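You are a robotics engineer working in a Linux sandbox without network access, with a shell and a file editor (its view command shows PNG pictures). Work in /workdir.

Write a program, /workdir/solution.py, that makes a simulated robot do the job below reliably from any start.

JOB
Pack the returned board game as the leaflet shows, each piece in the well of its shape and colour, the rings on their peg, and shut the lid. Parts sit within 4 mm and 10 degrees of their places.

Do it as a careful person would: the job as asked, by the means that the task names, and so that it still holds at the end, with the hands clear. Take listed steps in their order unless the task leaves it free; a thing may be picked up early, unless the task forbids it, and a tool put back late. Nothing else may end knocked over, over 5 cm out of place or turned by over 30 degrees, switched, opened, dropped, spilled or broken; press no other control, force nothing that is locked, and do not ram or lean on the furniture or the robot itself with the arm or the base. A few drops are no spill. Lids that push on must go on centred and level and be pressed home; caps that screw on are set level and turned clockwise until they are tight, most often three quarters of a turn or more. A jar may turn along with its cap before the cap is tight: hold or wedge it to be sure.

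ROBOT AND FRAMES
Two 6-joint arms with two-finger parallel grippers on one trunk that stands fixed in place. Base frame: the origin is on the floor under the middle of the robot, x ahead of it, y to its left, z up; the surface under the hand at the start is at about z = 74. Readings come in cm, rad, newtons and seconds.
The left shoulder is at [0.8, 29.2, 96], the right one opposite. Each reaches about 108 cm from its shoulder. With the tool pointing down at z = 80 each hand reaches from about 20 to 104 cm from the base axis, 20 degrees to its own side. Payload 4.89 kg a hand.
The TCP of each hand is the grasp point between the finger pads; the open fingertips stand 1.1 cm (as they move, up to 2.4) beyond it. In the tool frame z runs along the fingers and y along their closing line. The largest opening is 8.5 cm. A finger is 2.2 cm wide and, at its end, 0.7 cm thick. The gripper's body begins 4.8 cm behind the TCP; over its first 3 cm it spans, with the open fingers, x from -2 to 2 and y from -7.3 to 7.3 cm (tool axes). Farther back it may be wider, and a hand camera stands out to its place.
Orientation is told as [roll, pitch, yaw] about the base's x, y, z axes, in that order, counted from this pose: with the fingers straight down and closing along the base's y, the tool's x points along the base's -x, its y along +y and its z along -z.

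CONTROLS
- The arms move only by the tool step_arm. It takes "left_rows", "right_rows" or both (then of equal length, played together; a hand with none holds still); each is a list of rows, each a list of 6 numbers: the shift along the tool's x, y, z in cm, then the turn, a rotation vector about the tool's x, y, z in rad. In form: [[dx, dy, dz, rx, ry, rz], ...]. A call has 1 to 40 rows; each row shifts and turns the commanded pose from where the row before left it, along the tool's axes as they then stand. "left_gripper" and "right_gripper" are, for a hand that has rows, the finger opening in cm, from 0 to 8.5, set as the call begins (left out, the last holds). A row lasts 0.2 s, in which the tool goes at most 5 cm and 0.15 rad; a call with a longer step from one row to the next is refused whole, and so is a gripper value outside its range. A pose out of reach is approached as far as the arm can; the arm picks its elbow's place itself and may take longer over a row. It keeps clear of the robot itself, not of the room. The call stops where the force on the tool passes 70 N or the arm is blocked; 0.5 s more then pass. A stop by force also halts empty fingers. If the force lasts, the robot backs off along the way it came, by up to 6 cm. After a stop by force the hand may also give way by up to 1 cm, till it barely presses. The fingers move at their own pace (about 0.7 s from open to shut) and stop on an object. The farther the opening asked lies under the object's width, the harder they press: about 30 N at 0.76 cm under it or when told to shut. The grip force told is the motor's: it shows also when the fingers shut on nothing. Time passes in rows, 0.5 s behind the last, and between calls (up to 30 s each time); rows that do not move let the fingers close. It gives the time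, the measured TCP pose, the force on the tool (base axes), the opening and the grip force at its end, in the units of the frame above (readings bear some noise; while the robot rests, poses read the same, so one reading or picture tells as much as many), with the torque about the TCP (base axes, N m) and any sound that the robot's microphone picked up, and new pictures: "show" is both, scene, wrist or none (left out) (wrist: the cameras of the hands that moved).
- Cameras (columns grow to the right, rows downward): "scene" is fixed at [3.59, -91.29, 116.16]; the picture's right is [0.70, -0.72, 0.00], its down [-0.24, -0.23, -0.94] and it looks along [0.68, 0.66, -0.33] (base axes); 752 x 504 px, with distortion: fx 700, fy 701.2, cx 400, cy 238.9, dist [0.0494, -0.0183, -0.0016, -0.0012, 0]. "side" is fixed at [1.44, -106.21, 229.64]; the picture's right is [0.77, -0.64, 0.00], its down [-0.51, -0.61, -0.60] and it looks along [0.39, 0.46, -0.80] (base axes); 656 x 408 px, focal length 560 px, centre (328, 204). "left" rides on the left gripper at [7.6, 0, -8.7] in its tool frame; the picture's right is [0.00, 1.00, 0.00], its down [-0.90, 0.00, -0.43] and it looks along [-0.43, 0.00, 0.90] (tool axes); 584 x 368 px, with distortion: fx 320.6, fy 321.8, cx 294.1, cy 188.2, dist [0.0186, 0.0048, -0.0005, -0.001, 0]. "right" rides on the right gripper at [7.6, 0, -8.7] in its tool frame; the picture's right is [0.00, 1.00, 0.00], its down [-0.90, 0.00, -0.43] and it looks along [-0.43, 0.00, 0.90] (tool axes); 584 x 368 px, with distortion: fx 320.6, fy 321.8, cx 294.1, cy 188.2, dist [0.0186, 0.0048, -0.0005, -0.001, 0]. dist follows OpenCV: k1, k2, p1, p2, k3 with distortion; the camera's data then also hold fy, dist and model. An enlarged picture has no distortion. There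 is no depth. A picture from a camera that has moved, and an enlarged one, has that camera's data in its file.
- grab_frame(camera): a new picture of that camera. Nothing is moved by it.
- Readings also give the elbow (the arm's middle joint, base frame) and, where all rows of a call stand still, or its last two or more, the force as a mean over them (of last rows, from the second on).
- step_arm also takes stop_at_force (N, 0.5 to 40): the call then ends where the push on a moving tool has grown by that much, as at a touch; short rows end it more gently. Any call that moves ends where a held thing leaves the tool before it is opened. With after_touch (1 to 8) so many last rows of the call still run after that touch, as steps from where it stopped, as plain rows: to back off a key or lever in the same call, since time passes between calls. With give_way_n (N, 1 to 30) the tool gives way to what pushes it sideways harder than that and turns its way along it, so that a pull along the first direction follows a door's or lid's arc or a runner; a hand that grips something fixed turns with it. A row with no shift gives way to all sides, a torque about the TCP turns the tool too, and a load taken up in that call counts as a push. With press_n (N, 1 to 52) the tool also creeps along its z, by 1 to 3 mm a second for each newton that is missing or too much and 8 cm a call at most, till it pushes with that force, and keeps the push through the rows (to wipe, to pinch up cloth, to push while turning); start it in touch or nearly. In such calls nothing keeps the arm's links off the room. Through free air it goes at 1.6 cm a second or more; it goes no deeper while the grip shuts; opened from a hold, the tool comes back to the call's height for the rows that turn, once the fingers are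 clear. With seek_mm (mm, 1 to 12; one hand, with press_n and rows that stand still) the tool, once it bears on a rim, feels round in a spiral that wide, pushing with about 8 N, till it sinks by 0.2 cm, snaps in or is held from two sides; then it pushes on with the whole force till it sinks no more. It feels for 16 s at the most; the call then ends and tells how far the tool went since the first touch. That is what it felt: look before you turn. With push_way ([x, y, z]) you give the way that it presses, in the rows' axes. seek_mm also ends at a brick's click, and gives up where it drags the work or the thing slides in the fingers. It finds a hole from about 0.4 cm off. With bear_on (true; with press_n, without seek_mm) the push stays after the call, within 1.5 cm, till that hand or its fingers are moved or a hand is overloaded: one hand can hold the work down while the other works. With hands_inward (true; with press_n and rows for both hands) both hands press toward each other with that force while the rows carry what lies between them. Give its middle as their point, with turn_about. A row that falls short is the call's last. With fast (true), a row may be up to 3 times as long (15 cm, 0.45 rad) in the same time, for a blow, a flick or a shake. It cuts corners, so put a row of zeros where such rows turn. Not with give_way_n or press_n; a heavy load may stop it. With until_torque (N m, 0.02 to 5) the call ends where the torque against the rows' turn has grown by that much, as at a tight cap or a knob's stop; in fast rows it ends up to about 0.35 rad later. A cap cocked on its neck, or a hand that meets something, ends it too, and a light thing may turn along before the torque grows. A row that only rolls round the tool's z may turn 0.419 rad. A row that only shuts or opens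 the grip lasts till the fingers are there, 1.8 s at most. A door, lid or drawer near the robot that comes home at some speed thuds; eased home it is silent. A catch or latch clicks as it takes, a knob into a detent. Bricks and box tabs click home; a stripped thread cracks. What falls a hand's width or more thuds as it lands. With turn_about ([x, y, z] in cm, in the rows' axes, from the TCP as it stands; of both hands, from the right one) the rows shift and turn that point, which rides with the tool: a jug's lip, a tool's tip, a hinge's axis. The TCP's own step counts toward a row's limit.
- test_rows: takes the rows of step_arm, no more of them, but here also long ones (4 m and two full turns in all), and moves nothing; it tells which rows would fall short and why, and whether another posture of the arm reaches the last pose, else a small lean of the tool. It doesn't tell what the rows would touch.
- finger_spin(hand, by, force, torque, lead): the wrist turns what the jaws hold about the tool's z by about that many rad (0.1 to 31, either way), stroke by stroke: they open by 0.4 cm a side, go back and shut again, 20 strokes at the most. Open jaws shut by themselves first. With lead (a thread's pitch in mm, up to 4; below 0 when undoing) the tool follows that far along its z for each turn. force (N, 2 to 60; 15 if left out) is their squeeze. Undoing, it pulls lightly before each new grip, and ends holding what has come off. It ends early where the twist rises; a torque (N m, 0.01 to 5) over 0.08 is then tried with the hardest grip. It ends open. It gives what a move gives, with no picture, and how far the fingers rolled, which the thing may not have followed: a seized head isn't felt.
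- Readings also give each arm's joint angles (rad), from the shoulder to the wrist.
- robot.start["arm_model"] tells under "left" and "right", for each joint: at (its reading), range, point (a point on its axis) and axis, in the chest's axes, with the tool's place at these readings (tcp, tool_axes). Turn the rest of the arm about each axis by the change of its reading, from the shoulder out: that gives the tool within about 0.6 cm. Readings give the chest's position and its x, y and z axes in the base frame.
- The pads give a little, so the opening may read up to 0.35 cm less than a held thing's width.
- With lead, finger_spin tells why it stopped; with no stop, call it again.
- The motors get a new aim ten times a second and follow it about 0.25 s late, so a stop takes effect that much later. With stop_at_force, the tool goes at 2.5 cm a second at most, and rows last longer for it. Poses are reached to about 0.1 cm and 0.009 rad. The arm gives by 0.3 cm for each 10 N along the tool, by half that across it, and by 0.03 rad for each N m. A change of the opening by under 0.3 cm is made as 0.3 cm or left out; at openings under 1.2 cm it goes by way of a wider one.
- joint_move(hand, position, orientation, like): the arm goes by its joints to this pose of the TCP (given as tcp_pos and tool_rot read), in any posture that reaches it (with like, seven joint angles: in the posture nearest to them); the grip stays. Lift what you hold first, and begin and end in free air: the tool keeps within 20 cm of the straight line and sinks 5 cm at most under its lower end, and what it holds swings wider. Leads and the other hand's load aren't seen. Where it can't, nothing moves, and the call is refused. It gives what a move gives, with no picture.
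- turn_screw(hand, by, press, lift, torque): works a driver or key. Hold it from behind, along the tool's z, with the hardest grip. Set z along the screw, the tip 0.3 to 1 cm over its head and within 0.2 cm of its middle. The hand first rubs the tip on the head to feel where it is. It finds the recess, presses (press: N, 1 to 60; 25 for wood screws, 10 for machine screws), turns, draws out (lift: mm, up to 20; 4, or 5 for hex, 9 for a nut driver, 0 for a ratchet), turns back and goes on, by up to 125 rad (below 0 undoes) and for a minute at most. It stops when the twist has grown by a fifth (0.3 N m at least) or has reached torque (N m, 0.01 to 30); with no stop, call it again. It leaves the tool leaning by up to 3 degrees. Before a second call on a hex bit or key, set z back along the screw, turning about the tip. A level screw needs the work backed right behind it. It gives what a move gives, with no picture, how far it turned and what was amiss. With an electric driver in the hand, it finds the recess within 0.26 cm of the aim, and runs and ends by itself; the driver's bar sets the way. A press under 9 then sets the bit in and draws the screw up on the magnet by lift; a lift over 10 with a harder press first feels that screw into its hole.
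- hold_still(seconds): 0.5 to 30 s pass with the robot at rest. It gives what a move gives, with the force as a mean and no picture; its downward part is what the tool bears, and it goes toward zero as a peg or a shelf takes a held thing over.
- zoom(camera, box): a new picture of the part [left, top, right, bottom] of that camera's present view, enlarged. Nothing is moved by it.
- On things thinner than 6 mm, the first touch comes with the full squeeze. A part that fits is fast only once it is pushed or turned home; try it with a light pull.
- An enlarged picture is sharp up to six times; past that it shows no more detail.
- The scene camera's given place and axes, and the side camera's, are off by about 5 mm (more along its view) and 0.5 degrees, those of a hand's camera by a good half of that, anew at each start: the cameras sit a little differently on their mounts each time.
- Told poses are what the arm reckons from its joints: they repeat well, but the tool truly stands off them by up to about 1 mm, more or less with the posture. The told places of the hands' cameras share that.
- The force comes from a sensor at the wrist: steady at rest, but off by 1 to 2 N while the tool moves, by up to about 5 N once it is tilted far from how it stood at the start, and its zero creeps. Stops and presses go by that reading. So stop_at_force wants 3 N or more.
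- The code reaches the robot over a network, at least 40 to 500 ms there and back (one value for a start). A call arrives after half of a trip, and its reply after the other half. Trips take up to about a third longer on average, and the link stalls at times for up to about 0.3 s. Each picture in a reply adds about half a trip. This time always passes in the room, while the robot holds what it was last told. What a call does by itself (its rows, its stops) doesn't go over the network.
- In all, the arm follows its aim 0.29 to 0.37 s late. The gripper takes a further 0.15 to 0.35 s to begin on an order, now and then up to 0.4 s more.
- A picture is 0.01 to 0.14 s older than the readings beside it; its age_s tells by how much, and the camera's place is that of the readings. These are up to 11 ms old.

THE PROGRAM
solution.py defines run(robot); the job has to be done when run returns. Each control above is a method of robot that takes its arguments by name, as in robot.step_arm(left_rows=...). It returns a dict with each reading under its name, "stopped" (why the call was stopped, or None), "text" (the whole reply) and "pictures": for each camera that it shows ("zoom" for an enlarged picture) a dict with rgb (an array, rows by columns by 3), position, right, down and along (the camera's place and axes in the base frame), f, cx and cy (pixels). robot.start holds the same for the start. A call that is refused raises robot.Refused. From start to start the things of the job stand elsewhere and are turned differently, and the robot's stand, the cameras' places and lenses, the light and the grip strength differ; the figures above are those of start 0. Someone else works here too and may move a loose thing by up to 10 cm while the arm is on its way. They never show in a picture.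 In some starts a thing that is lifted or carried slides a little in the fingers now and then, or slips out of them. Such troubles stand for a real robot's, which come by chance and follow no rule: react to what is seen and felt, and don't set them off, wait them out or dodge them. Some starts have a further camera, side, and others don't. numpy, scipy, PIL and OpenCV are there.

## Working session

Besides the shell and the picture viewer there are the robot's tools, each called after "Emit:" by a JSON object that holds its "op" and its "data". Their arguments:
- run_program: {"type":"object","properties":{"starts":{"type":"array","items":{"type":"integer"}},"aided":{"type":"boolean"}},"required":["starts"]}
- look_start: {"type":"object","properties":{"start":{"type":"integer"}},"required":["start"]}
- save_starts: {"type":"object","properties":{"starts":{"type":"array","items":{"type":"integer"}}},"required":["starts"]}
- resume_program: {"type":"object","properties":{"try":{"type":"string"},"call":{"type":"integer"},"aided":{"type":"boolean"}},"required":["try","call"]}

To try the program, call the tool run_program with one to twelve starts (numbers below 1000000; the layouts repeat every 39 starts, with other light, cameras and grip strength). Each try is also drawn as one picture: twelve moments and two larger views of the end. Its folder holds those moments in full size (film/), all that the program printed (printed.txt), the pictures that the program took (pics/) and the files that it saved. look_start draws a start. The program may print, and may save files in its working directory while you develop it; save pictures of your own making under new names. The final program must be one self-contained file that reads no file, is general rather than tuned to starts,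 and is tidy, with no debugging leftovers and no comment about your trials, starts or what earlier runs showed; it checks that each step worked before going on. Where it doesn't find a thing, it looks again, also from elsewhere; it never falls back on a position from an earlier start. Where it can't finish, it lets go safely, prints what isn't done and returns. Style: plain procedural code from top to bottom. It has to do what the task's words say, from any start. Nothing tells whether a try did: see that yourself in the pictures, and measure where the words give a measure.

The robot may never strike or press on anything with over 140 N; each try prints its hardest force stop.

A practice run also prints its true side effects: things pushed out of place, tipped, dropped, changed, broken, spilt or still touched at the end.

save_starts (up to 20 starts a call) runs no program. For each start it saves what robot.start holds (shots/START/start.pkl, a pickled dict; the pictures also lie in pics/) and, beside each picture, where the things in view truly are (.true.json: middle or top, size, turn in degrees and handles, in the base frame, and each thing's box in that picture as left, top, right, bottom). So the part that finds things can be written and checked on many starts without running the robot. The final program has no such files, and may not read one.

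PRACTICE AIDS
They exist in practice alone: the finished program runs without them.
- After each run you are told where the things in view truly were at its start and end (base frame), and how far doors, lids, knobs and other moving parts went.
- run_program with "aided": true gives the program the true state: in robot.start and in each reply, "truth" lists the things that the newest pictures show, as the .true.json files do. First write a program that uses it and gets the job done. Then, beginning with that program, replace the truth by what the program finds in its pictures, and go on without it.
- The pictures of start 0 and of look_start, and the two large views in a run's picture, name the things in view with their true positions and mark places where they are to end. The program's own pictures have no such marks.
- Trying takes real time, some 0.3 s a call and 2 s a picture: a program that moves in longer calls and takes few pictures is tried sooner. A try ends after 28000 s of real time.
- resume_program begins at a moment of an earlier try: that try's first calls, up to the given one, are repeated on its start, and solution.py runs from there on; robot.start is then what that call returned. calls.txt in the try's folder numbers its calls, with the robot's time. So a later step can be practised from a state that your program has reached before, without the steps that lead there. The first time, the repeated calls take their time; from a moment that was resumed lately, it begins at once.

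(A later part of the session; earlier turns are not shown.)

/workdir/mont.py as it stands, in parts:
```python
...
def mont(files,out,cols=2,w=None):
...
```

View /workdir/v/a.png

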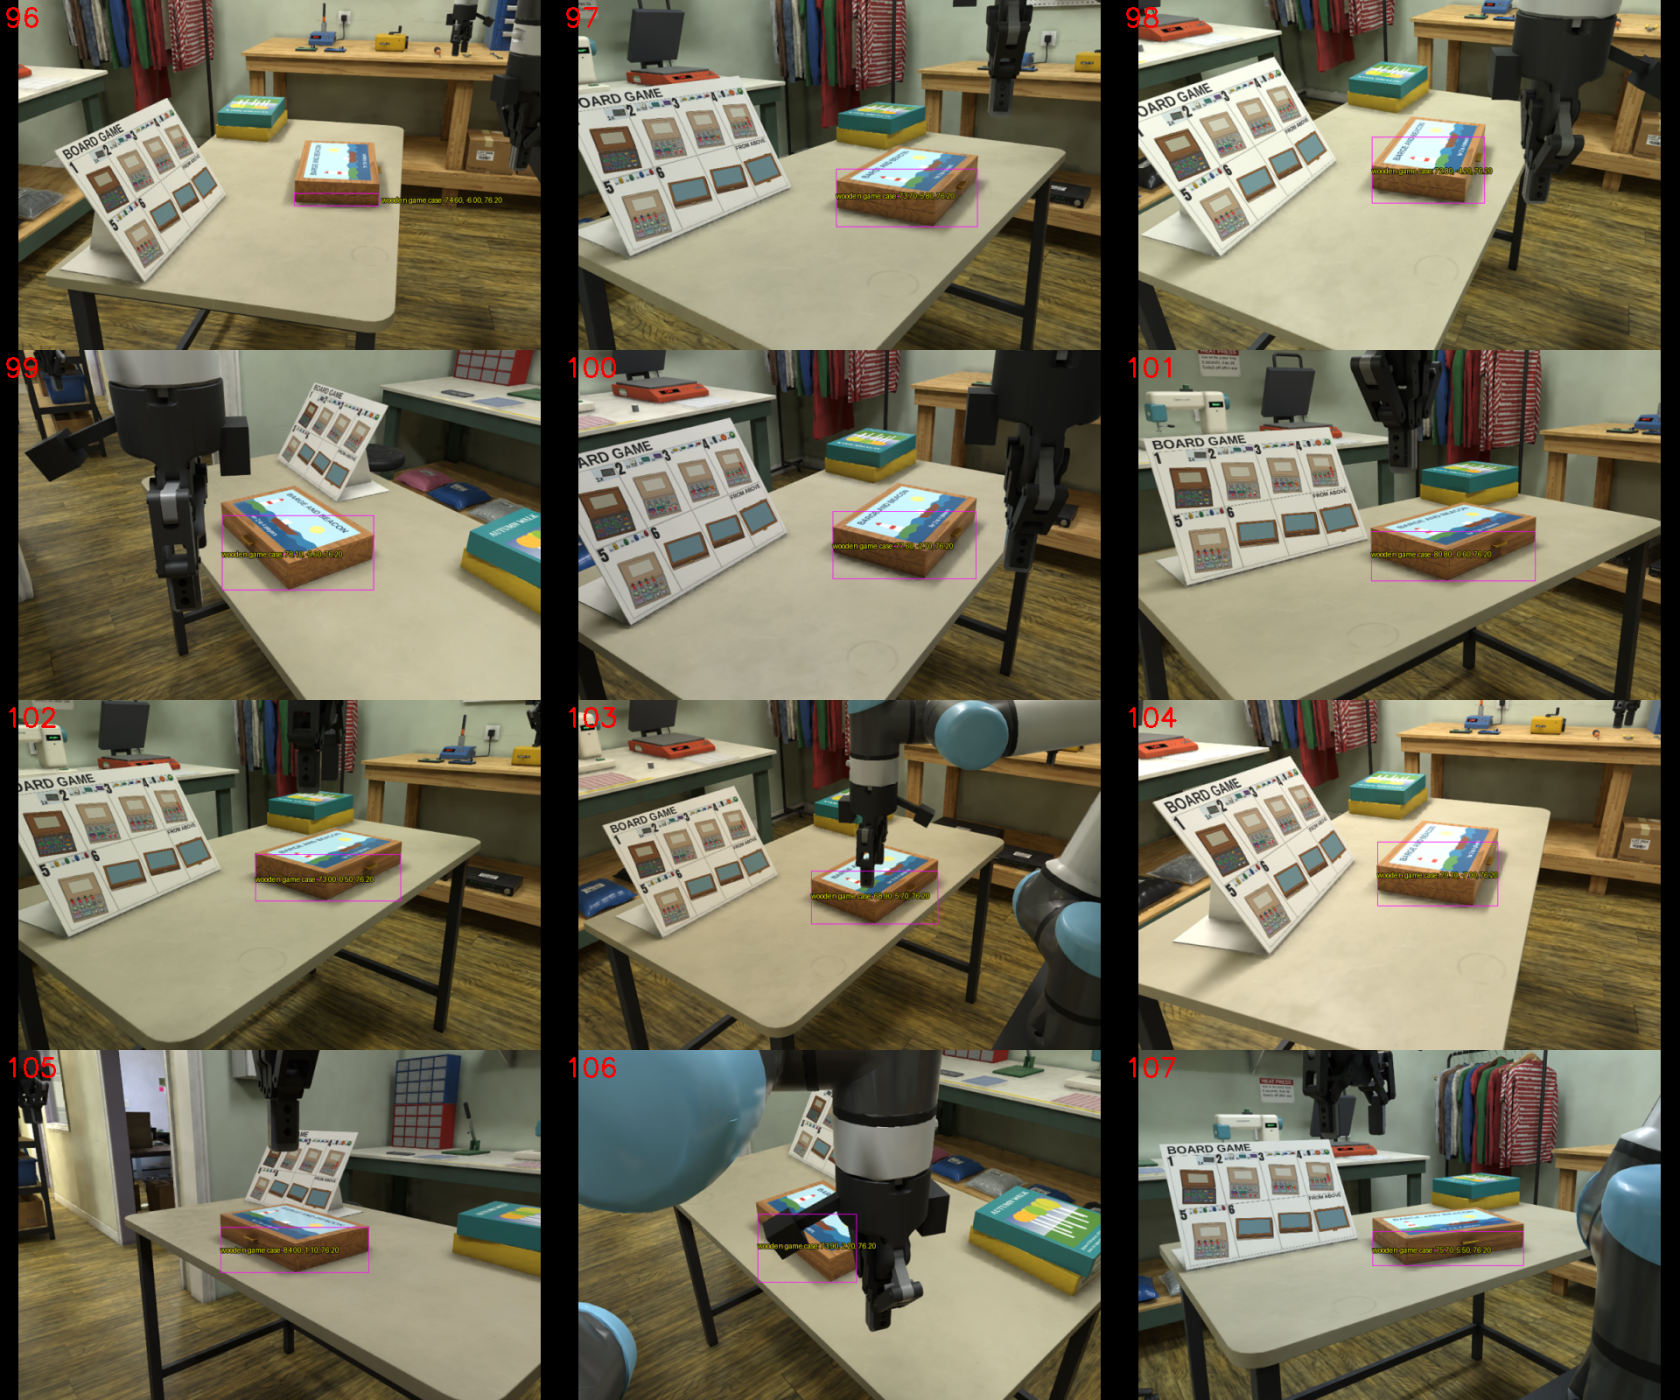

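Emit:
{"op": "run_program", "data": {"starts": [108,109,110,111,112,113,114,115,116,117,118,119]}}

```text
start 108: the program ran to its end; ended at 3642 s after 967 calls; force stops 0; side effects: none; picture: runs/038_start108/film.png
truly, at the start (base frame, cm): wooden game case middle [71.5, -10.0, 76.2], turned -90.0 degrees; purple card pack middle [54.6, 24.6, 76.1], turned -111.0 degrees; teal card pack middle [75.1, -46.6, 76.1], turned -134.0 degrees; white die middle [54.5, 3.0, 74.9], turned -54.0 degrees; white die middle [65.5, 25.9, 74.9], turned -2.0 degrees; red boat middle [80.0, 17.3, 75.3], turned 48.0 degrees; blue boat middle [56.7, -32.8, 75.3], turned -135.0 degrees; green boat middle [90.7, -3.8, 75.3], turned -94.0 degrees; yellow boat middle [85.7, -47.6, 75.3], turned -99.0 degrees; island tile middle [83.8, 24.2, 74.9], turned 19.0 degrees; island tile middle [62.2, -56.2, 74.9], turned 96.0 degrees; island tile middle [63.5, 34.4, 74.9], turned -162.0 degrees; life ring middle [90.9, 31.0, 74.5], turned 9.0 degrees; life ring middle [54.8, 13.7, 74.5], turned -127.0 degrees; life ring middle [61.7, -47.6, 74.5], turned -17.0 degrees; sand timer middle [66.7, -33.8, 76.2], turned -94.0 degrees
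truly, at the end (base frame, cm): wooden game case middle [71.5, -9.9, 76.2], turned -90.0 degrees; purple card pack middle [64.3, 1.0, 76.7], turned -90.0 degrees; teal card pack middle [64.3, -7.7, 76.7], turned -90.0 degrees; white die middle [64.3, -15.8, 75.5], turned -91.0 degrees; white die middle [64.3, -21.4, 75.5], turned 0.0 degrees; red boat middle [69.3, 1.6, 75.9], turned -90.0 degrees; blue boat middle [69.3, -6.0, 75.9], turned -90.0 degrees; green boat middle [69.3, -13.9, 75.9], turned -90.0 degrees; yellow boat middle [69.3, -21.5, 75.9], turned -90.0 degrees; island tile middle [74.3, 1.8, 75.5], turned 31.0 degrees; island tile middle [74.3, -11.4, 75.5], turned 90.0 degrees; island tile middle [74.3, -4.7, 75.5], turned -150.0 degrees; life ring middle [75.5, -21.5, 77.1], turned -4.0 degrees; life ring middle [75.5, -21.6, 76.1], turned -111.0 degrees; life ring middle [75.5, -21.6, 75.1], turned -31.0 degrees; sand timer middle [74.3, -16.4, 76.8], turned -90.0 degrees
The black sand timer slipped out of the fingers.
The blue beacon slipped out of the fingers.
Not done: the black sand timer is not in its place.
Not done: the lid is not shut.

start 109: the program ran to its end; ended at 1138 s after 443 calls; force stops 0; side effects: none; picture: runs/038_start109/film.png
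truly, at the start (base frame, cm): wooden game case middle [74.1, -8.4, 76.2], turned -94.0 degrees; purple card pack middle [58.6, 43.8, 76.1], turned 173.0 degrees; teal card pack middle [62.8, -34.5, 76.1], turned 36.0 degrees; white die middle [56.7, 2.0, 74.9], turned 138.0 degrees; white die middle [70.6, 35.3, 74.9], turned 115.0 degrees; red boat middle [74.3, 28.8, 75.3], turned -98.0 degrees; blue boat middle [94.3, -40.0, 75.3], turned -66.0 degrees; green boat middle [84.2, 28.9, 75.3], turned 8.0 degrees; yellow boat middle [83.1, -30.8, 75.3], turned -80.0 degrees; island tile middle [63.3, 27.6, 74.9], turned -161.0 degrees; island tile middle [75.2, -48.3, 74.9], turned -122.0 degrees; island tile middle [57.9, 9.2, 74.9], turned -98.0 degrees; life ring middle [69.5, 14.9, 74.5], turned 104.0 degrees; life ring middle [84.8, 14.5, 74.5], turned 113.0 degrees; life ring middle [87.5, -58.4, 74.5], turned -51.0 degrees; sand timer middle [75.5, -34.4, 76.2], turned -28.0 degrees
truly, at the end (base frame, cm): wooden game case middle [74.1, -8.3, 76.2], turned -94.0 degrees; purple card pack middle [67.7, 3.0, 76.7], turned 86.0 degrees; teal card pack middle [67.1, -5.6, 76.7], turned 86.0 degrees; white die middle [66.4, -13.7, 75.5], turned 86.0 degrees; white die middle [66.1, -19.4, 75.5], turned 86.0 degrees; red boat middle [72.7, 3.3, 75.9], turned -94.0 degrees; blue boat middle [72.2, -4.3, 75.9], turned -94.0 degrees; green boat middle [71.6, -12.1, 75.9], turned -94.0 degrees; yellow boat middle [71.0, -19.7, 75.9], turned -94.0 degrees; island tile middle [77.2, -3.3, 75.5], turned -154.0 degrees; island tile middle [76.8, -9.9, 75.5], turned -154.0 degrees; island tile middle [77.6, 3.2, 75.5], turned -95.0 degrees; life ring middle [77.3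, -20.2, 75.1], turned 101.0 degrees; life ring middle [77.3, -20.2, 77.1], turned 110.0 degrees; life ring middle [77.3, -20.2, 76.1], turned -52.0 degrees; sand timer middle [76.4, -15.0, 76.8], turned -34.0 degrees

start 110: the program ran to its end; ended at 1274 s after 468 calls; force stops 0; side effects: none; picture: runs/038_start110/film.png
truly, at the start (base frame, cm): wooden game case middle [69.3, -9.3, 76.2], turned -91.0 degrees; purple card pack middle [74.4, 30.1, 76.1], turned -51.0 degrees; teal card pack middle [72.8, -41.5, 76.1], turned -170.0 degrees; white die middle [73.0, 13.2, 74.9], turned 124.0 degrees; white die middle [60.3, 40.1, 74.9], turned 34.0 degrees; red boat middle [66.9, 14.6, 75.3], turned 130.0 degrees; blue boat middle [58.7, -30.7, 75.3], turned -158.0 degrees; green boat middle [55.9, 19.9, 75.3], turned 88.0 degrees; yellow boat middle [79.2, -51.5, 75.3], turned -171.0 degrees; island tile middle [76.6, 46.6, 74.9], turned 99.0 degrees; island tile middle [88.7, -57.7, 74.9], turned 3.0 degrees; island tile middle [68.4, 38.1, 74.9], turned -3.0 degrees; life ring middle [82.5, 28.0, 74.5], turned 72.0 degrees; life ring middle [79.8, 37.2, 74.5], turned -149.0 degrees; life ring middle [76.5, -58.5, 74.5], turned 40.0 degrees; sand timer middle [69.6, -32.7, 76.2], turned 8.0 degrees
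truly, at the end (base frame, cm): wooden game case middle [69.3, -9.3, 76.2], turned -91.0 degrees; purple card pack middle [62.3, 1.7, 76.7], turned -91.0 degrees; teal card pack middle [62.2, -6.9, 76.7], turned -91.0 degrees; white die middle [62.0, -15.1, 75.5], turned 89.0 degrees; white die middle [61.9, -20.7, 75.5], turned -1.0 degrees; red boat middle [67.3, 2.3, 75.9], turned -91.0 degrees; blue boat middle [67.2, -5.4, 75.9], turned -91.0 degrees; green boat middle [67.1, -13.1, 75.9], turned -91.0 degrees; yellow boat middle [66.9, -20.9, 75.9], turned -91.0 degrees; island tile middle [72.3, -4.2, 75.5], turned 89.0 degrees; island tile middle [72.2, -10.8, 75.5], turned -31.0 degrees; island tile middle [72.3, 2.4, 75.5], turned -31.0 degrees; life ring middle [73.1, -21.0, 76.1], turned 47.0 degrees; life ring middle [73.1, -20.9, 77.1], turned -150.0 degrees; life ring middle [73.2, -21.1, 75.1], turned 39.0 degrees; sand timer middle [71.9, -15.8, 76.8], turned 29.0 degrees
The purple card pack slipped out of the fingers.

start 111: the program ran to its end; ended at 1488 s after 496 calls; force stops 0; side effects: none; picture: runs/038_start111/film.png
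truly, at the start (base frame, cm): wooden game case middle [81.5, 5.0, 76.2], turned -90.0 degrees; purple card pack middle [92.0, 39.3, 76.1], turned -124.0 degrees; teal card pack middle [82.2, -36.9, 76.1], turned 171.0 degrees; white die middle [67.5, 24.1, 74.9], turned -156.0 degrees; white die middle [77.3, 34.6, 74.9], turned -71.0 degrees; red boat middle [78.3, 26.7, 75.3], turned -68.0 degrees; blue boat middle [65.5, -4.8, 75.3], turned 29.0 degrees; green boat middle [71.4, 29.6, 75.3], turned -102.0 degrees; yellow boat middle [75.6, -44.4, 75.3], turned -158.0 degrees; island tile middle [69.5, 37.3, 74.9], turned 150.0 degrees; island tile middle [101.3, -7.5, 74.9], turned -24.0 degrees; island tile middle [82.8, 59.6, 74.9], turned 85.0 degrees; life ring middle [74.9, 47.3, 74.5], turned 101.0 degrees; life ring middle [81.0, 42.6, 74.5], turned 62.0 degrees; life ring middle [94.4, -43.4, 74.5], turned 104.0 degrees; sand timer middle [86.6, -31.7, 76.2], turned -162.0 degrees
truly, at the end (base frame, cm): wooden game case middle [81.5, 5.0, 76.2], turned -90.0 degrees; purple card pack middle [74.3, 15.9, 76.7], turned -89.0 degrees; teal card pack middle [74.3, 7.1, 76.7], turned 91.0 degrees; white die middle [74.3, -0.8, 75.5], turned 180.0 degrees; white die middle [74.4, -6.5, 75.5], turned -90.0 degrees; red boat middle [79.3, 16.6, 75.9], turned -90.0 degrees; blue boat middle [79.3, 8.8, 75.9], turned -90.0 degrees; green boat middle [79.3, 1.1, 75.9], turned -90.0 degrees; yellow boat middle [79.3, -6.5, 75.9], turned -90.0 degrees; island tile middle [84.3, 16.8, 75.5], turned 150.0 degrees; island tile middle [84.3, 3.6, 75.5], turned 30.0 degrees; island tile middle [84.3, 10.2, 75.5], turned 90.0 degrees; life ring middle [85.5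, -6.5, 77.1], turned 101.0 degrees; life ring middle [85.5, -6.5, 76.1], turned 46.0 degrees; life ring middle [85.6, -6.6, 75.1], turned 105.0 degrees; sand timer middle [84.3, -1.4, 76.8], turned -150.0 degrees

start 112: the program ran to its end; ended at 1787 s after 566 calls; force stops 0; side effects: none; picture: runs/038_start112/film.png
truly, at the start (base frame, cm): wooden game case middle [82.6, -17.5, 76.2], turned 91.0 degrees; purple card pack middle [74.5, 5.4, 76.1], turned -88.0 degrees; teal card pack middle [66.9, -39.9, 76.1], turned 79.0 degrees; white die middle [80.0, 7.4, 74.9], turned 113.0 degrees; white die middle [76.5, 19.2, 74.9], turned 168.0 degrees; red boat middle [83.4, 16.0, 75.3], turned -171.0 degrees; blue boat middle [58.3, -44.6, 75.3], turned -84.0 degrees; green boat middle [81.3, 28.4, 75.3], turned 157.0 degrees; yellow boat middle [92.7, -48.7, 75.3], turned -33.0 degrees; island tile middle [60.4, 6.1, 74.9], turned -134.0 degrees; island tile middle [80.5, -51.7, 74.9], turned -32.0 degrees; island tile middle [68.6, 29.3, 74.9], turned 100.0 degrees; life ring middle [67.8, 39.0, 74.5], turned 49.0 degrees; life ring middle [63.3, 16.3, 74.5], turned -66.0 degrees; life ring middle [70.5, -63.3, 74.5], turned 154.0 degrees; sand timer middle [77.8, -39.4, 76.2], turned -7.0 degrees
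truly, at the end (base frame, cm): wooden game case middle [82.6, -17.5, 76.2], turned 91.0 degrees; purple card pack middle [90.0, -28.4, 76.7], turned -89.0 degrees; teal card pack middle [90.0, -19.6, 76.7], turned 91.0 degrees; white die middle [89.7, -11.5, 75.5], turned 91.0 degrees; white die middle [89.7, -6.0, 75.5], turned -179.0 degrees; red boat middle [85.1, -29.0, 75.9], turned 92.0 degrees; blue boat middle [84.9, -21.3, 75.9], turned 91.0 degrees; green boat middle [84.8, -13.6, 75.9], turned 92.0 degrees; yellow boat middle [84.7, -5.8, 75.9], turned 91.0 degrees; island tile middle [80.0, -22.8, 75.5], turned -149.0 degrees; island tile middle [80.0, -29.4, 75.5], turned -28.0 degrees; island tile middle [79.9, -16.1, 75.5], turned 151.0 degrees; life ring middle [78.5, -6.0, 76.1], turned 67.0 degrees; life ring middle [78.5, -6.0, 75.1], turned -47.0 degrees; life ring middle [78.5, -6.0, 77.1], turned 155.0 degrees; sand timer middle [79.8, -11.1, 76.8], turned -29.0 degrees

start 113: the program ran to its end; ended at 1381 s after 474 calls; force stops 0; side effects: none; picture: runs/038_start113/film.png
truly, at the start (base frame, cm): wooden game case middle [73.7, 4.7, 76.2], turned -95.0 degrees; purple card pack middle [64.8, 28.1, 76.1], turned -37.0 degrees; teal card pack middle [81.4, -20.5, 76.1], turned 76.0 degrees; white die middle [63.7, 34.3, 74.9], turned -86.0 degrees; white die middle [76.0, 47.5, 74.9], turned -6.0 degrees; red boat middle [71.6, 39.4, 75.3], turned -61.0 degrees; blue boat middle [56.0, -5.1, 75.3], turned -102.0 degrees; green boat middle [93.1, 16.7, 75.3], turned -108.0 degrees; yellow boat middle [63.2, -31.6, 75.3], turned 93.0 degrees; island tile middle [81.1, 43.6, 74.9], turned 9.0 degrees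; island tile middle [70.3, -24.9, 74.9], turned 117.0 degrees; island tile middle [81.0, 36.1, 74.9], turned -76.0 degrees; life ring middle [76.2, 27.6, 74.5], turned -2.0 degrees; life ring middle [65.1, 51.4, 74.5], turned 144.0 degrees; life ring middle [56.9, -20.9, 74.5], turned 100.0 degrees; sand timer middle [87.8, -30.7, 76.2], turned 76.0 degrees
truly, at the end (base frame, cm): wooden game case middle [73.7, 4.8, 76.2], turned -95.0 degrees; purple card pack middle [67.6, 16.5, 76.7], turned -95.0 degrees; teal card pack middle [66.7, 7.7, 76.7], turned 84.0 degrees; white die middle [65.4, -5.9, 75.5], turned -95.0 degrees; white die middle [66.0, -0.3, 75.5], turned -5.0 degrees; red boat middle [72.6, 16.4, 75.9], turned -95.0 degrees; blue boat middle [71.9, 8.8, 75.9], turned -96.0 degrees; green boat middle [71.1, 1.2, 75.9], turned -95.0 degrees; yellow boat middle [70.4, -6.5, 75.9], turned -96.0 degrees; island tile middle [77.0, 9.7, 75.5], turned 24.0 degrees; island tile middle [76.3, 3.2, 75.5], turned 84.0 degrees; island tile middle [77.7, 16.3, 75.5], turned -95.0 degrees; life ring middle [76.6, -7.1, 76.1], turned 23.0 degrees; life ring middle [76.6, -7.1, 77.1], turned 137.0 degrees; life ring middle [76.6, -7.1, 75.1], turned 98.0 degrees; sand timer middle [75.9, -1.8, 76.8], turned 85.0 degrees

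start 114: the program ran to its end; ended at 1172 s after 432 calls; force stops 0; side effects: none; picture: runs/038_start114/film.png
truly, at the start (base frame, cm): wooden game case middle [79.1, -2.8, 76.2], turned -90.0 degrees; purple card pack middle [60.9, 13.9, 76.1], turned -150.0 degrees; teal card pack middle [86.2, -48.2, 76.1], turned -5.0 degrees; white die middle [71.9, 33.9, 74.9], turned -1.0 degrees; white die middle [68.2, 27.1, 74.9], turned 29.0 degrees; red boat middle [95.3, 44.0, 75.3], turned 54.0 degrees; blue boat middle [81.2, -33.1, 75.3], turned 89.0 degrees; green boat middle [83.8, 23.3, 75.3], turned 98.0 degrees; yellow boat middle [62.5, -35.6, 75.3], turned 179.0 degrees; island tile middle [62.7, 28.3, 74.9], turned -73.0 degrees; island tile middle [73.1, -48.0, 74.9], turned -174.0 degrees; island tile middle [76.9, 27.4, 74.9], turned -107.0 degrees; life ring middle [72.3, 19.2, 74.5], turned -21.0 degrees; life ring middle [85.5, 41.0, 74.5], turned -127.0 degrees; life ring middle [71.9, -36.6, 74.5], turned 155.0 degrees; sand timer middle [66.8, -27.2, 76.2], turned 158.0 degrees
truly, at the end (base frame, cm): wooden game case middle [79.1, -2.8, 76.2], turned -90.0 degrees; purple card pack middle [72.0, 8.2, 76.7], turned -90.0 degrees; teal card pack middle [72.0, -0.5, 76.7], turned -90.0 degrees; white die middle [71.9, -14.3, 75.5], turned 0.0 degrees; white die middle [72.0, -8.6, 75.5], turned 0.0 degrees; red boat middle [76.9, 8.6, 75.9], turned -90.0 degrees; blue boat middle [77.0, 1.0, 75.9], turned -90.0 degrees; green boat middle [76.9, -6.7, 75.9], turned -90.0 degrees; yellow boat middle [77.0, -14.4, 75.9], turned -90.0 degrees; island tile middle [81.9, 2.3, 75.5], turned -91.0 degrees; island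 tile middle [81.9, -4.3, 75.5], turned 150.0 degrees; island tile middle [81.9, 8.9, 75.5], turned -90.0 degrees; life ring middle [83.1, -14.5, 76.1], turned -21.0 degrees; life ring middle [83.1, -14.4, 77.1], turned -113.0 degrees; life ring middle [83.1, -14.4, 75.1], turned 156.0 degrees; sand timer middle [81.9, -9.3, 76.8], turned 150.0 degrees

start 115: the program ran to its end; ended at 1161 s after 443 calls; force stops 0; side effects: none; picture: runs/038_start115/film.png
truly, at the start (base frame, cm): wooden game case middle [68.2, -6.7, 76.2], turned -90.0 degrees; purple card pack middle [64.7, 30.0, 76.1], turned -104.0 degrees; teal card pack middle [77.6, -39.5, 76.1], turned -126.0 degrees; white die middle [68.7, 16.4, 74.9], turned -29.0 degrees; white die middle [88.1, 20.0, 74.9], turned 35.0 degrees; red boat middle [70.7, 33.5, 75.3], turned 124.0 degrees; blue boat middle [70.3, -38.5, 75.3], turned -40.0 degrees; green boat middle [61.2, 36.5, 75.3], turned 174.0 degrees; yellow boat middle [62.3, -34.3, 75.3], turned -112.0 degrees; island tile middle [80.5, 25.1, 74.9], turned -47.0 degrees; island tile middle [79.3, -29.4, 74.9], turned -62.0 degrees; island tile middle [60.6, 17.0, 74.9], turned 45.0 degrees; life ring middle [65.0, 43.8, 74.5], turned 6.0 degrees; life ring middle [76.8, 47.2, 74.5], turned -71.0 degrees; life ring middle [80.5, -58.8, 74.5], turned 17.0 degrees; sand timer middle [94.5, -28.2, 76.2], turned 5.0 degrees
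truly, at the end (base frame, cm): wooden game case middle [68.2, -6.7, 76.2], turned -90.0 degrees; purple card pack middle [61.1, 4.4, 76.7], turned -90.0 degrees; teal card pack middle [61.0, -4.4, 76.7], turned -90.0 degrees; white die middle [61.0, -12.5, 75.5], turned 0.0 degrees; white die middle [60.9, -18.1, 75.5], turned -1.0 degrees; red boat middle [66.1, 4.9, 75.9], turned -90.0 degrees; blue boat middle [66.0, -2.8, 75.9], turned -90.0 degrees; green boat middle [66.0, -10.6, 75.9], turned -90.0 degrees; yellow boat middle [65.9, -18.2, 75.9], turned -90.0 degrees; island tile middle [71.0, -1.5, 75.5], turned -30.0 degrees; island tile middle [71.0, -8.1, 75.5], turned -90.0 degrees; island tile middle [71.1, 5.1, 75.5], turned 30.0 degrees; life ring middle [72.2, -18.3, 76.1], turned -25.0 degrees; life ring middle [72.1, -18.3, 77.1], turned -73.0 degrees; life ring middle [72.1, -18.2, 75.1], turned 16.0 degrees; sand timer middle [71.1, -13.1, 76.8], turned 30.0 degrees

start 116: the program ran to its end; ended at 1662 s after 613 calls; force stops 0; side effects: none; picture: runs/038_start116/film.png
truly, at the start (base frame, cm): wooden game case middle [82.7, -6.7, 76.2], turned 88.0 degrees; purple card pack middle [74.7, 36.3, 76.1], turned -135.0 degrees; teal card pack middle [77.0, -46.9, 76.1], turned 126.0 degrees; white die middle [83.3, 20.7, 74.9], turned -176.0 degrees; white die middle [61.6, 8.6, 74.9], turned 72.0 degrees; red boat middle [59.1, 22.3, 75.3], turned 88.0 degrees; blue boat middle [72.4, -32.6, 75.3], turned -42.0 degrees; green boat middle [73.8, 22.6, 75.3], turned -70.0 degrees; yellow boat middle [85.0, -36.5, 75.3], turned 9.0 degrees; island tile middle [64.7, -1.3, 74.9], turned -52.0 degrees; island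 tile middle [61.0, -36.2, 74.9], turned 61.0 degrees; island tile middle [81.2, 30.8, 74.9], turned 1.0 degrees; life ring middle [94.3, 18.1, 74.5], turned -6.0 degrees; life ring middle [89.8, 33.8, 74.5], turned 29.0 degrees; life ring middle [61.6, -29.6, 74.5], turned -103.0 degrees; sand timer middle [82.4, -28.7, 76.2], turned -143.0 degrees
truly, at the end (base frame, cm): wooden game case middle [82.7, -6.7, 76.2], turned 88.0 degrees; purple card pack middle [89.4, -18.0, 76.7], turned -93.0 degrees; teal card pack middle [89.9, -9.3, 76.7], turned 88.0 degrees; white die middle [90.1, -1.2, 75.5], turned 177.0 degrees; white die middle [90.5, 4.4, 75.5], turned 178.0 degrees; red boat middle [84.5, -18.3, 75.9], turned 88.0 degrees; blue boat middle [84.8, -10.6, 75.9], turned 88.0 degrees; green boat middle [85.0, -3.0, 75.9], turned 87.0 degrees; yellow boat middle [85.3, 4.7, 75.9], turned 87.0 degrees; island tile middle [79.9, -5.2, 75.5], turned -92.0 degrees; island tile middle [79.4, -18.3, 75.5], turned 87.0 degrees; island tile middle [79.6, -11.7, 75.5], turned -32.0 degrees; life ring middle [79.2, 4.9, 75.1], turned -39.0 degrees; life ring middle [79.2, 5.0, 76.1], turned 27.0 degrees; life ring middle [79.1, 5.1, 77.1], turned -91.0 degrees; sand timer middle [80.2, -0.2, 76.8], turned -152.0 degrees
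The yellow boat slipped out of the fingers.
The green island slipped out of the fingers.

start 117: the program ran to its end; ended at 1326 s after 483 calls; force stops 0; side effects: none; picture: runs/038_start117/film.png
truly, at the start (base frame, cm): wooden game case middle [71.5, -15.0, 76.2], turned -90.0 degrees; purple card pack middle [61.4, 21.5, 76.1], turned 69.0 degrees; teal card pack middle [78.1, -55.4, 76.1], turned 179.0 degrees; white die middle [84.0, 6.4, 74.9], turned -100.0 degrees; white die middle [70.0, 6.5, 74.9], turned -115.0 degrees; red boat middle [55.5, 4.1, 75.3], turned -101.0 degrees; blue boat middle [103.5, -30.5, 75.3], turned 103.0 degrees; green boat middle [80.3, 16.1, 75.3], turned 93.0 degrees; yellow boat middle [60.6, -61.8, 75.3], turned 124.0 degrees; island tile middle [54.5, -10.8, 74.9], turned -28.0 degrees; island tile middle [64.7, -38.4, 74.9], turned -59.0 degrees; island tile middle [73.3, 16.1, 74.9], turned 96.0 degrees; life ring middle [87.8, 16.2, 74.5], turned -134.0 degrees; life ring middle [71.7, 24.6, 74.5], turned 10.0 degrees; life ring middle [58.3, -45.3, 74.5], turned 139.0 degrees; sand timer middle [74.0, -50.0, 76.2], turned -94.0 degrees
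truly, at the end (base frame, cm): wooden game case middle [71.5, -15.0, 76.2], turned -90.0 degrees; purple card pack middle [64.2, -4.0, 76.7], turned 90.0 degrees; teal card pack middle [64.3, -12.9, 76.7], turned 90.0 degrees; white die middle [64.4, -26.5, 75.5], turned -90.0 degrees; white die middle [64.2, -20.8, 75.5], turned -90.0 degrees; red boat middle [69.3, -3.5, 75.9], turned -90.0 degrees; blue boat middle [69.3, -11.1, 75.9], turned -90.0 degrees; green boat middle [69.3, -18.9, 75.9], turned -90.0 degrees; yellow boat middle [69.3, -26.5, 75.9], turned -90.0 degrees; island tile middle [74.3, -3.2, 75.5], turned -29.0 degrees; island tile middle [74.3, -16.5, 75.5], turned -90.0 degrees; island tile middle [74.3, -9.8, 75.5], turned 90.0 degrees; life ring middle [75.5, -26.6, 77.1], turned -120.0 degrees; life ring middle [75.5, -26.5, 76.1], turned 10.0 degrees; life ring middle [75.5, -26.6, 75.1], turned 139.0 degrees; sand timer middle [74.3, -21.4, 76.8], turned -90.0 degrees

start 118: the program ran to its end; ended at 1598 s after 611 calls; force stops 0; side effects: none; picture: runs/038_start118/film.png
truly, at the start (base frame, cm): wooden game case middle [70.2, -11.0, 76.2], turned -6.0 degrees; purple card pack middle [65.3, 49.3, 76.1], turned -95.0 degrees; teal card pack middle [92.1, -51.5, 76.1], turned -72.0 degrees; white die middle [72.7, 22.6, 74.9], turned -146.0 degrees; white die middle [78.9, 9.2, 74.9], turned 120.0 degrees; red boat middle [84.6, 32.4, 75.3], turned 85.0 degrees; blue boat middle [75.8, -40.4, 75.3], turned -147.0 degrees; green boat middle [66.3, 22.0, 75.3], turned -132.0 degrees; yellow boat middle [94.5, -11.6, 75.3], turned -39.0 degrees; island tile middle [55.8, 26.3, 74.9], turned 62.0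 degrees; island tile middle [89.3, -30.8, 74.9], turned -90.0 degrees; island tile middle [82.8, 41.7, 74.9], turned 14.0 degrees; life ring middle [56.7, 40.8, 74.5], turned 98.0 degrees; life ring middle [62.0, 34.4, 74.5], turned 93.0 degrees; life ring middle [88.5, -42.2, 74.5], turned -175.0 degrees; sand timer middle [60.4, -36.2, 76.2], turned -130.0 degrees
truly, at the end (base frame, cm): wooden game case middle [70.2, -11.0, 76.2], turned -6.0 degrees; purple card pack middle [58.6, -17.1, 76.7], turned -6.0 degrees; teal card pack middle [67.3, -18.0, 76.7], turned -6.0 degrees; white die middle [75.2, -18.8, 75.5], turned 174.0 degrees; white die middle [81.0, -19.3, 75.5], turned 174.0 degrees; red boat middle [58.6, -12.1, 75.9], turned -6.0 degrees; blue boat middle [66.1, -12.8, 75.9], turned -6.0 degrees; green boat middle [73.9, -13.6, 75.9], turned -6.0 degrees; island tile middle [65.3, -7.7, 75.5], turned 54.0 degrees; island tile middle [58.8, -7.0, 75.5], turned -66.0 degrees; island tile middle [71.9, -8.5, 75.5], turned -6.0 degrees; life ring middle [82.2, -8.2, 76.1], turned 73.0 degrees; life ring middle [82.2, -8.2, 77.1], turned 86.0 degrees; life ring middle [82.1, -8.2, 75.1], turned -166.0 degrees; red beacon middle [59.3, -2.3, 76.7], turned -171.0 degrees; blue beacon middle [65.2, -2.9, 76.7], turned 73.0 degrees
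The orange ring slipped out of the fingers.
The red beacon slipped out of the fingers.
The yellow beacon slipped out of the fingers.

start 119: the program ran to its end; ended at 1640 s after 568 calls; force stops 0; side effects: none; picture: runs/038_start119/film.png
truly, at the start (base frame, cm): wooden game case middle [72.3, -0.2, 76.2], turned 180.0 degrees; purple card pack middle [60.6, 19.2, 76.1], turned 80.0 degrees; teal card pack middle [75.6, -30.8, 76.1], turned 11.0 degrees; white die middle [77.6, 33.9, 74.9], turned 79.0 degrees; white die middle [80.6, 17.5, 74.9], turned -104.0 degrees; red boat middle [62.9, 42.8, 75.3], turned 162.0 degrees; blue boat middle [97.4, -3.8, 75.3], turned 141.0 degrees; green boat middle [88.9, 18.2, 75.3], turned 98.0 degrees; yellow boat middle [73.3, -41.9, 75.3], turned 172.0 degrees; island tile middle [74.3, 19.2, 74.9], turned 72.0 degrees; island tile middle [78.7, -51.1, 74.9], turned 144.0 degrees; island tile middle [71.9, 37.5, 74.9], turned 166.0 degrees; life ring middle [88.5, 37.2, 74.5], turned -26.0 degrees; life ring middle [60.1, 32.1, 74.5], turned -56.0 degrees; life ring middle [56.3, -37.6, 74.5], turned 62.0 degrees; sand timer middle [71.5, -17.5, 76.2], turned 67.0 degrees
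truly, at the end (base frame, cm): wooden game case middle [72.3, -0.2, 76.2], turned 180.0 degrees; purple card pack middle [83.4, 7.1, 76.7], turned 0.0 degrees; teal card pack middle [74.6, 7.0, 76.7], turned 0.0 degrees; white die middle [60.8, 7.1, 75.5], turned 90.0 degrees; white die middle [66.4, 7.1, 75.5], turned -90.0 degrees; blue boat middle [76.2, 2.1, 75.9], turned -180.0 degrees; green boat middle [68.4, 2.0, 75.9], turned 180.0 degrees; yellow boat middle [60.8, 2.1, 75.9], turned 180.0 degrees; island tile middle [84.1, -3.0, 75.5], turned 59.0 degrees; island tile middle [70.8, -2.9, 75.5], turned 120.0 degrees; island tile middle [77.5, -3.0, 75.5], turned 180.0 degrees; life ring middle [60.7, -4.2, 77.1], turned -29.0 degrees; life ring middle [60.8, -4.2, 75.1], turned -56.0 degrees; red beacon middle [84.1, -7.7, 76.7], turned 72.0 degrees; blue beacon middle [78.1, -7.8, 76.7], turned 159.0 degrees; green beacon middle [72.1, -7.8, 76.7], turned -176.0 degrees
```

View /workdir/runs/038_start108/film.png

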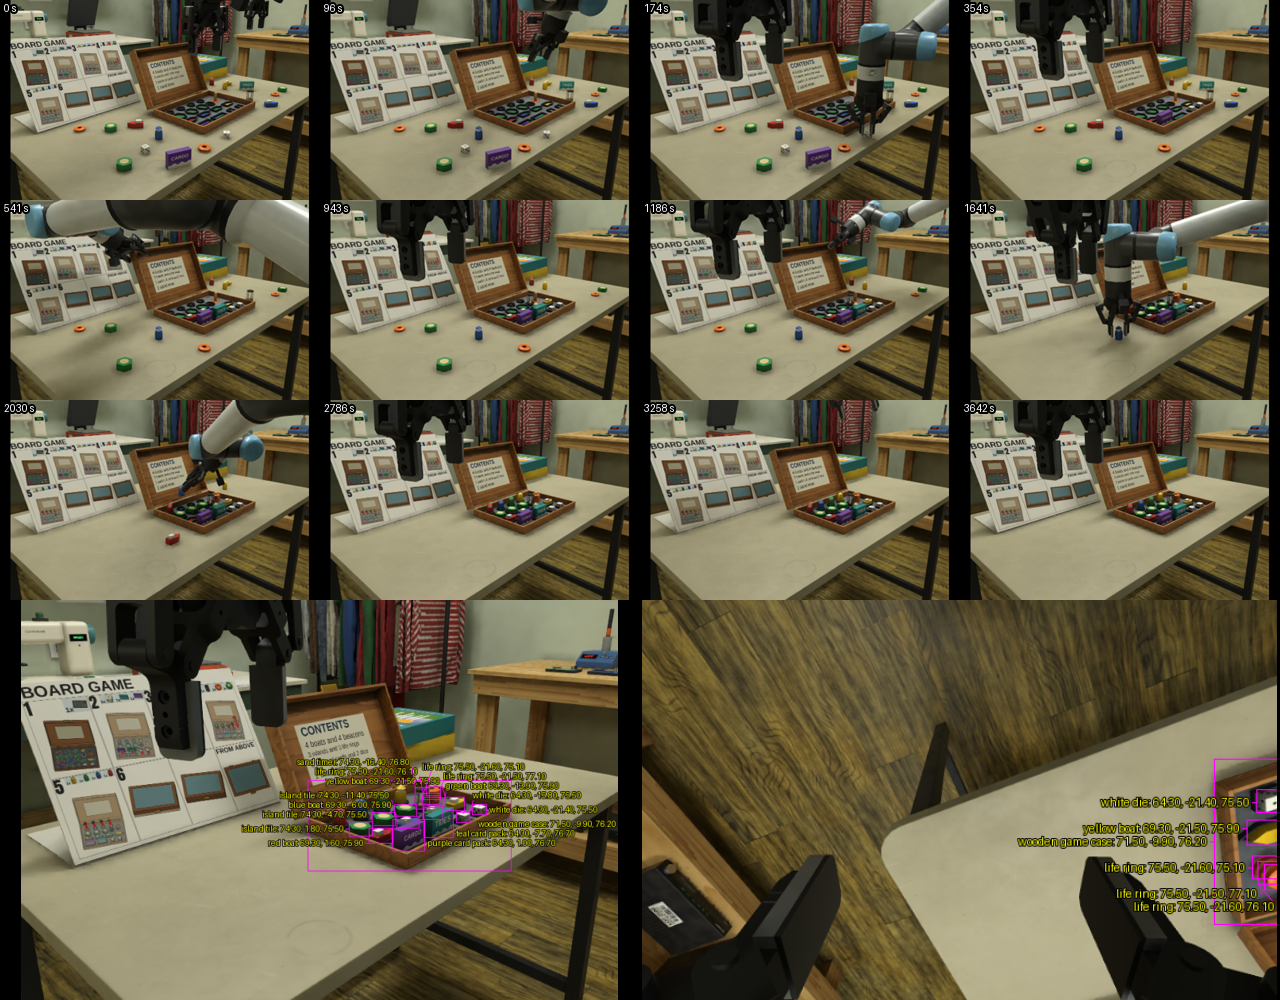

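```bash
cd /workdir; d=runs/038_start108; ls $d/pics | wc -l; ls $d/pics/*.png | sed 's/.*\///' | tr '\n' ' '; echo; cat $d/pics/$(ls $d/pics | grep json | sed -n 30p); grep -v step_arm $d/calls.txt; head -5 $d/calls.txt
```

```text
618
000_left.png 000_right.png 000_scene.png 000_side.png 006_left.png 009_left.png 012_left.png 014_left.png 019_right.png 022_right.png 025_right.png 027_right.png 032_left.png 037_left.png 040_left.png 046_right.png 050_right.png 056_right.png 059_right.png 065_right.png 068_right.png 072_right.png 079_right.png 083_left.png 089_left.png 093_left.png 096_left.png 1000_left.png 1006_right.png 1008_right.png 1010_right.png 1013_left.png 1015_left.png 1018_right.png 1020_right.png 1022_right.png 1024_right.png 1026_right.png 1029_right.png 1031_right.png 1034_right.png 1038_right.png 103_left.png 105_left.png 111_left.png 115_left.png 118_left.png 125_left.png 127_left.png 129_left.png 132_left.png 135_left.png 137_left.png 141_right.png 146_right.png 150_right.png 153_right.png 160_right.png 163_left.png 169_left.png 172_left.png 176_left.png 182_left.png 186_right.png 191_right.png 194_right.png 198_right.png 204_right.png 208_right.png 215_left.png 218_right.png 223_right.png 226_right.png 239_left.png 242_left.png 248_left.png 252_left.png 255_left.png 261_left.png 265_right.png 270_right.png 273_right.png 276_right.png 283_right.png 285_right.png 290_right.png 293_right.png 300_right.png 302_right.png 304_right.png 306_right.png 308_right.png 311_right.png 313_right.png 315_right.png 317_right.png 320_right.png 322_right.png 326_left.png 328_left.png 330_left.png 332_left.png 334_left.png 338_right.png 340_right.png 343_right.png 349_left.png 353_right.png 355_right.png 357_right.png 359_right.png 361_right.png 368_right.png 370_left.png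 372_left.png 374_left.png 377_left.png 379_left.png 381_left.png 384_left.png 386_left.png 393_right.png 395_right.png 397_right.png 401_left.png 403_left.png 405_left.png 408_left.png 410_left.png 413_right.png 415_right.png 420_right.png 423_right.png 426_right.png 433_right.png 435_right.png 440_right.png 443_right.png 446_right.png 452_right.png 455_left.png 461_left.png 465_left.png 468_left.png 474_left.png 476_left.png 481_left.png 484_left.png 487_left.png 494_left.png 496_left.png 501_left.png 504_left.png 507_left.png 513_left.png 516_right.png 521_right.png 525_right.png 528_right.png 534_right.png 537_right.png 542_right.png 547_right.png 550_right.png 556_right.png 558_right.png 564_right.png 570_right.png 572_right.png 574_right.png 576_right.png 578_right.png 581_right.png 583_right.png 585_right.png 588_right.png 590_right.png 593_right.png 595_right.png 598_right.png 601_right.png 605_left.png 610_left.png 614_left.png 621_left.png 623_left.png 625_left.png 627_left.png 630_left.png 634_left.png 639_left.png 643_left.png 650_left.png 652_left.png 654_left.png 656_left.png 658_left.png 660_left.png 665_left.png 669_left.png 672_left.png 678_left.png 681_right.png 686_right.png 690_right.png 693_right.png 699_right.png 701_right.png 706_right.png 709_right.png 712_right.png 719_right.png 721_right.png 724_right.png 727_right.png 729_right.png 734_right.png 737_right.png 740_right.png 746_right.png 748_right.png 750_right.png 756_left.png 760_right.png 762_right.png 765_left.png 768_right.png 771_right.png 777_right.png 779_left.png 781_left.png 783_left.png 786_left.png 788_left.png 790_left.png 796_right.png 799_right.png 802_left.png 805_left.png 807_left.png 809_left.png 811_left.png 813_left.png 815_left.png 819_right.png 824_left.png 826_left.png 829_right.png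 831_right.png 834_right.png 836_right.png 840_right.png 842_left.png 844_left.png 846_left.png 848_left.png 850_left.png 852_left.png 858_right.png 861_right.png 863_right.png 867_left.png 869_left.png 871_left.png 873_left.png 875_left.png 877_left.png 879_left.png 882_left.png 885_right.png 887_right.png 890_right.png 896_left.png 900_right.png 902_right.png 904_right.png 907_right.png 909_right.png 911_right.png 916_right.png 918_left.png 920_left.png 922_left.png 924_left.png 926_left.png 929_left.png 937_right.png 940_right.png 943_left.png 945_left.png 947_left.png 949_left.png 951_left.png 953_left.png 955_left.png 959_right.png 964_left.png 967_right.png 970_left.png 973_right.png 975_right.png 978_left.png 983_right.png 985_left.png 987_left.png 990_left.png 993_left.png 995_left.png 997_left.png 
{"position": [83.67, -76.39, 108.11], "right": [0.1547, -0.9258, -0.3451], "down": [-0.9317, -0.0205, -0.3626], "along": [0.3286, 0.3776, -0.8657], "f": 320.6, "cx": 294.1, "cy": 188.2, "fy": 321.8, "dist": [0.0186, 0.0048, -0.0005, -0.001, 0], "model": "radial", "age_s": 0.039}252 790.4 s hold_still
509 1657.9 s hold_still
1 2.3 s step_arm
2 4.5 s step_arm
3 8.8 s step_arm
4 11.8 s step_arm
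5 12.9 s step_arm
```

```bash
cd /workdir && cat mont.py; cat > pm.py <<'E'
import sys,glob,cv2,numpy as np
from mont import mont
d=sys.argv[1]; ims=[]
for n in sys.argv[2:]:
    f=[f for f in glob.glob(f'runs/{d}/pics/*.png') if int(f.split('/')[-1].split('_')[0])==int(n)][0]
    im=cv2.imread(f); cv2.putText(im,n,(5,25),0,0.9,(0,0,255),2); ims.append(im)
mont(ims,'v/a.png',3,584)
E
python3 pm.py 038_start108 265 270 273 276 283 285 290 293 300 302 304 306
```

```text
import sys, cv2, numpy as np
def mont(files,out,cols=2,w=None):
    ims=[cv2.imread(f) if isinstance(f,str) else f for f in files]
    if w is None: w=ims[0].shape[1]
    ims=[cv2.resize(i,(w,int(i.shape[0]*w/i.shape[1])),interpolation=cv2.INTER_CUBIC if w>i.shape[1] else cv2.INTER_AREA) for i in ims]
    h=max(i.shape[0] for i in ims)
    rows=(len(ims)+cols-1)//cols
    M=np.zeros((rows*h,cols*w,3),np.uint8)
    for k,i in enumerate(ims):
        M[(k//cols)*h:(k//cols)*h+i.shape[0],(k%cols)*w:(k%cols+1)*w]=i
    cv2.imwrite(out,M)
if __name__=='__main__':
    mont(sys.argv[4:],sys.argv[1],int(sys.argv[2]),int(sys.argv[3]))
```

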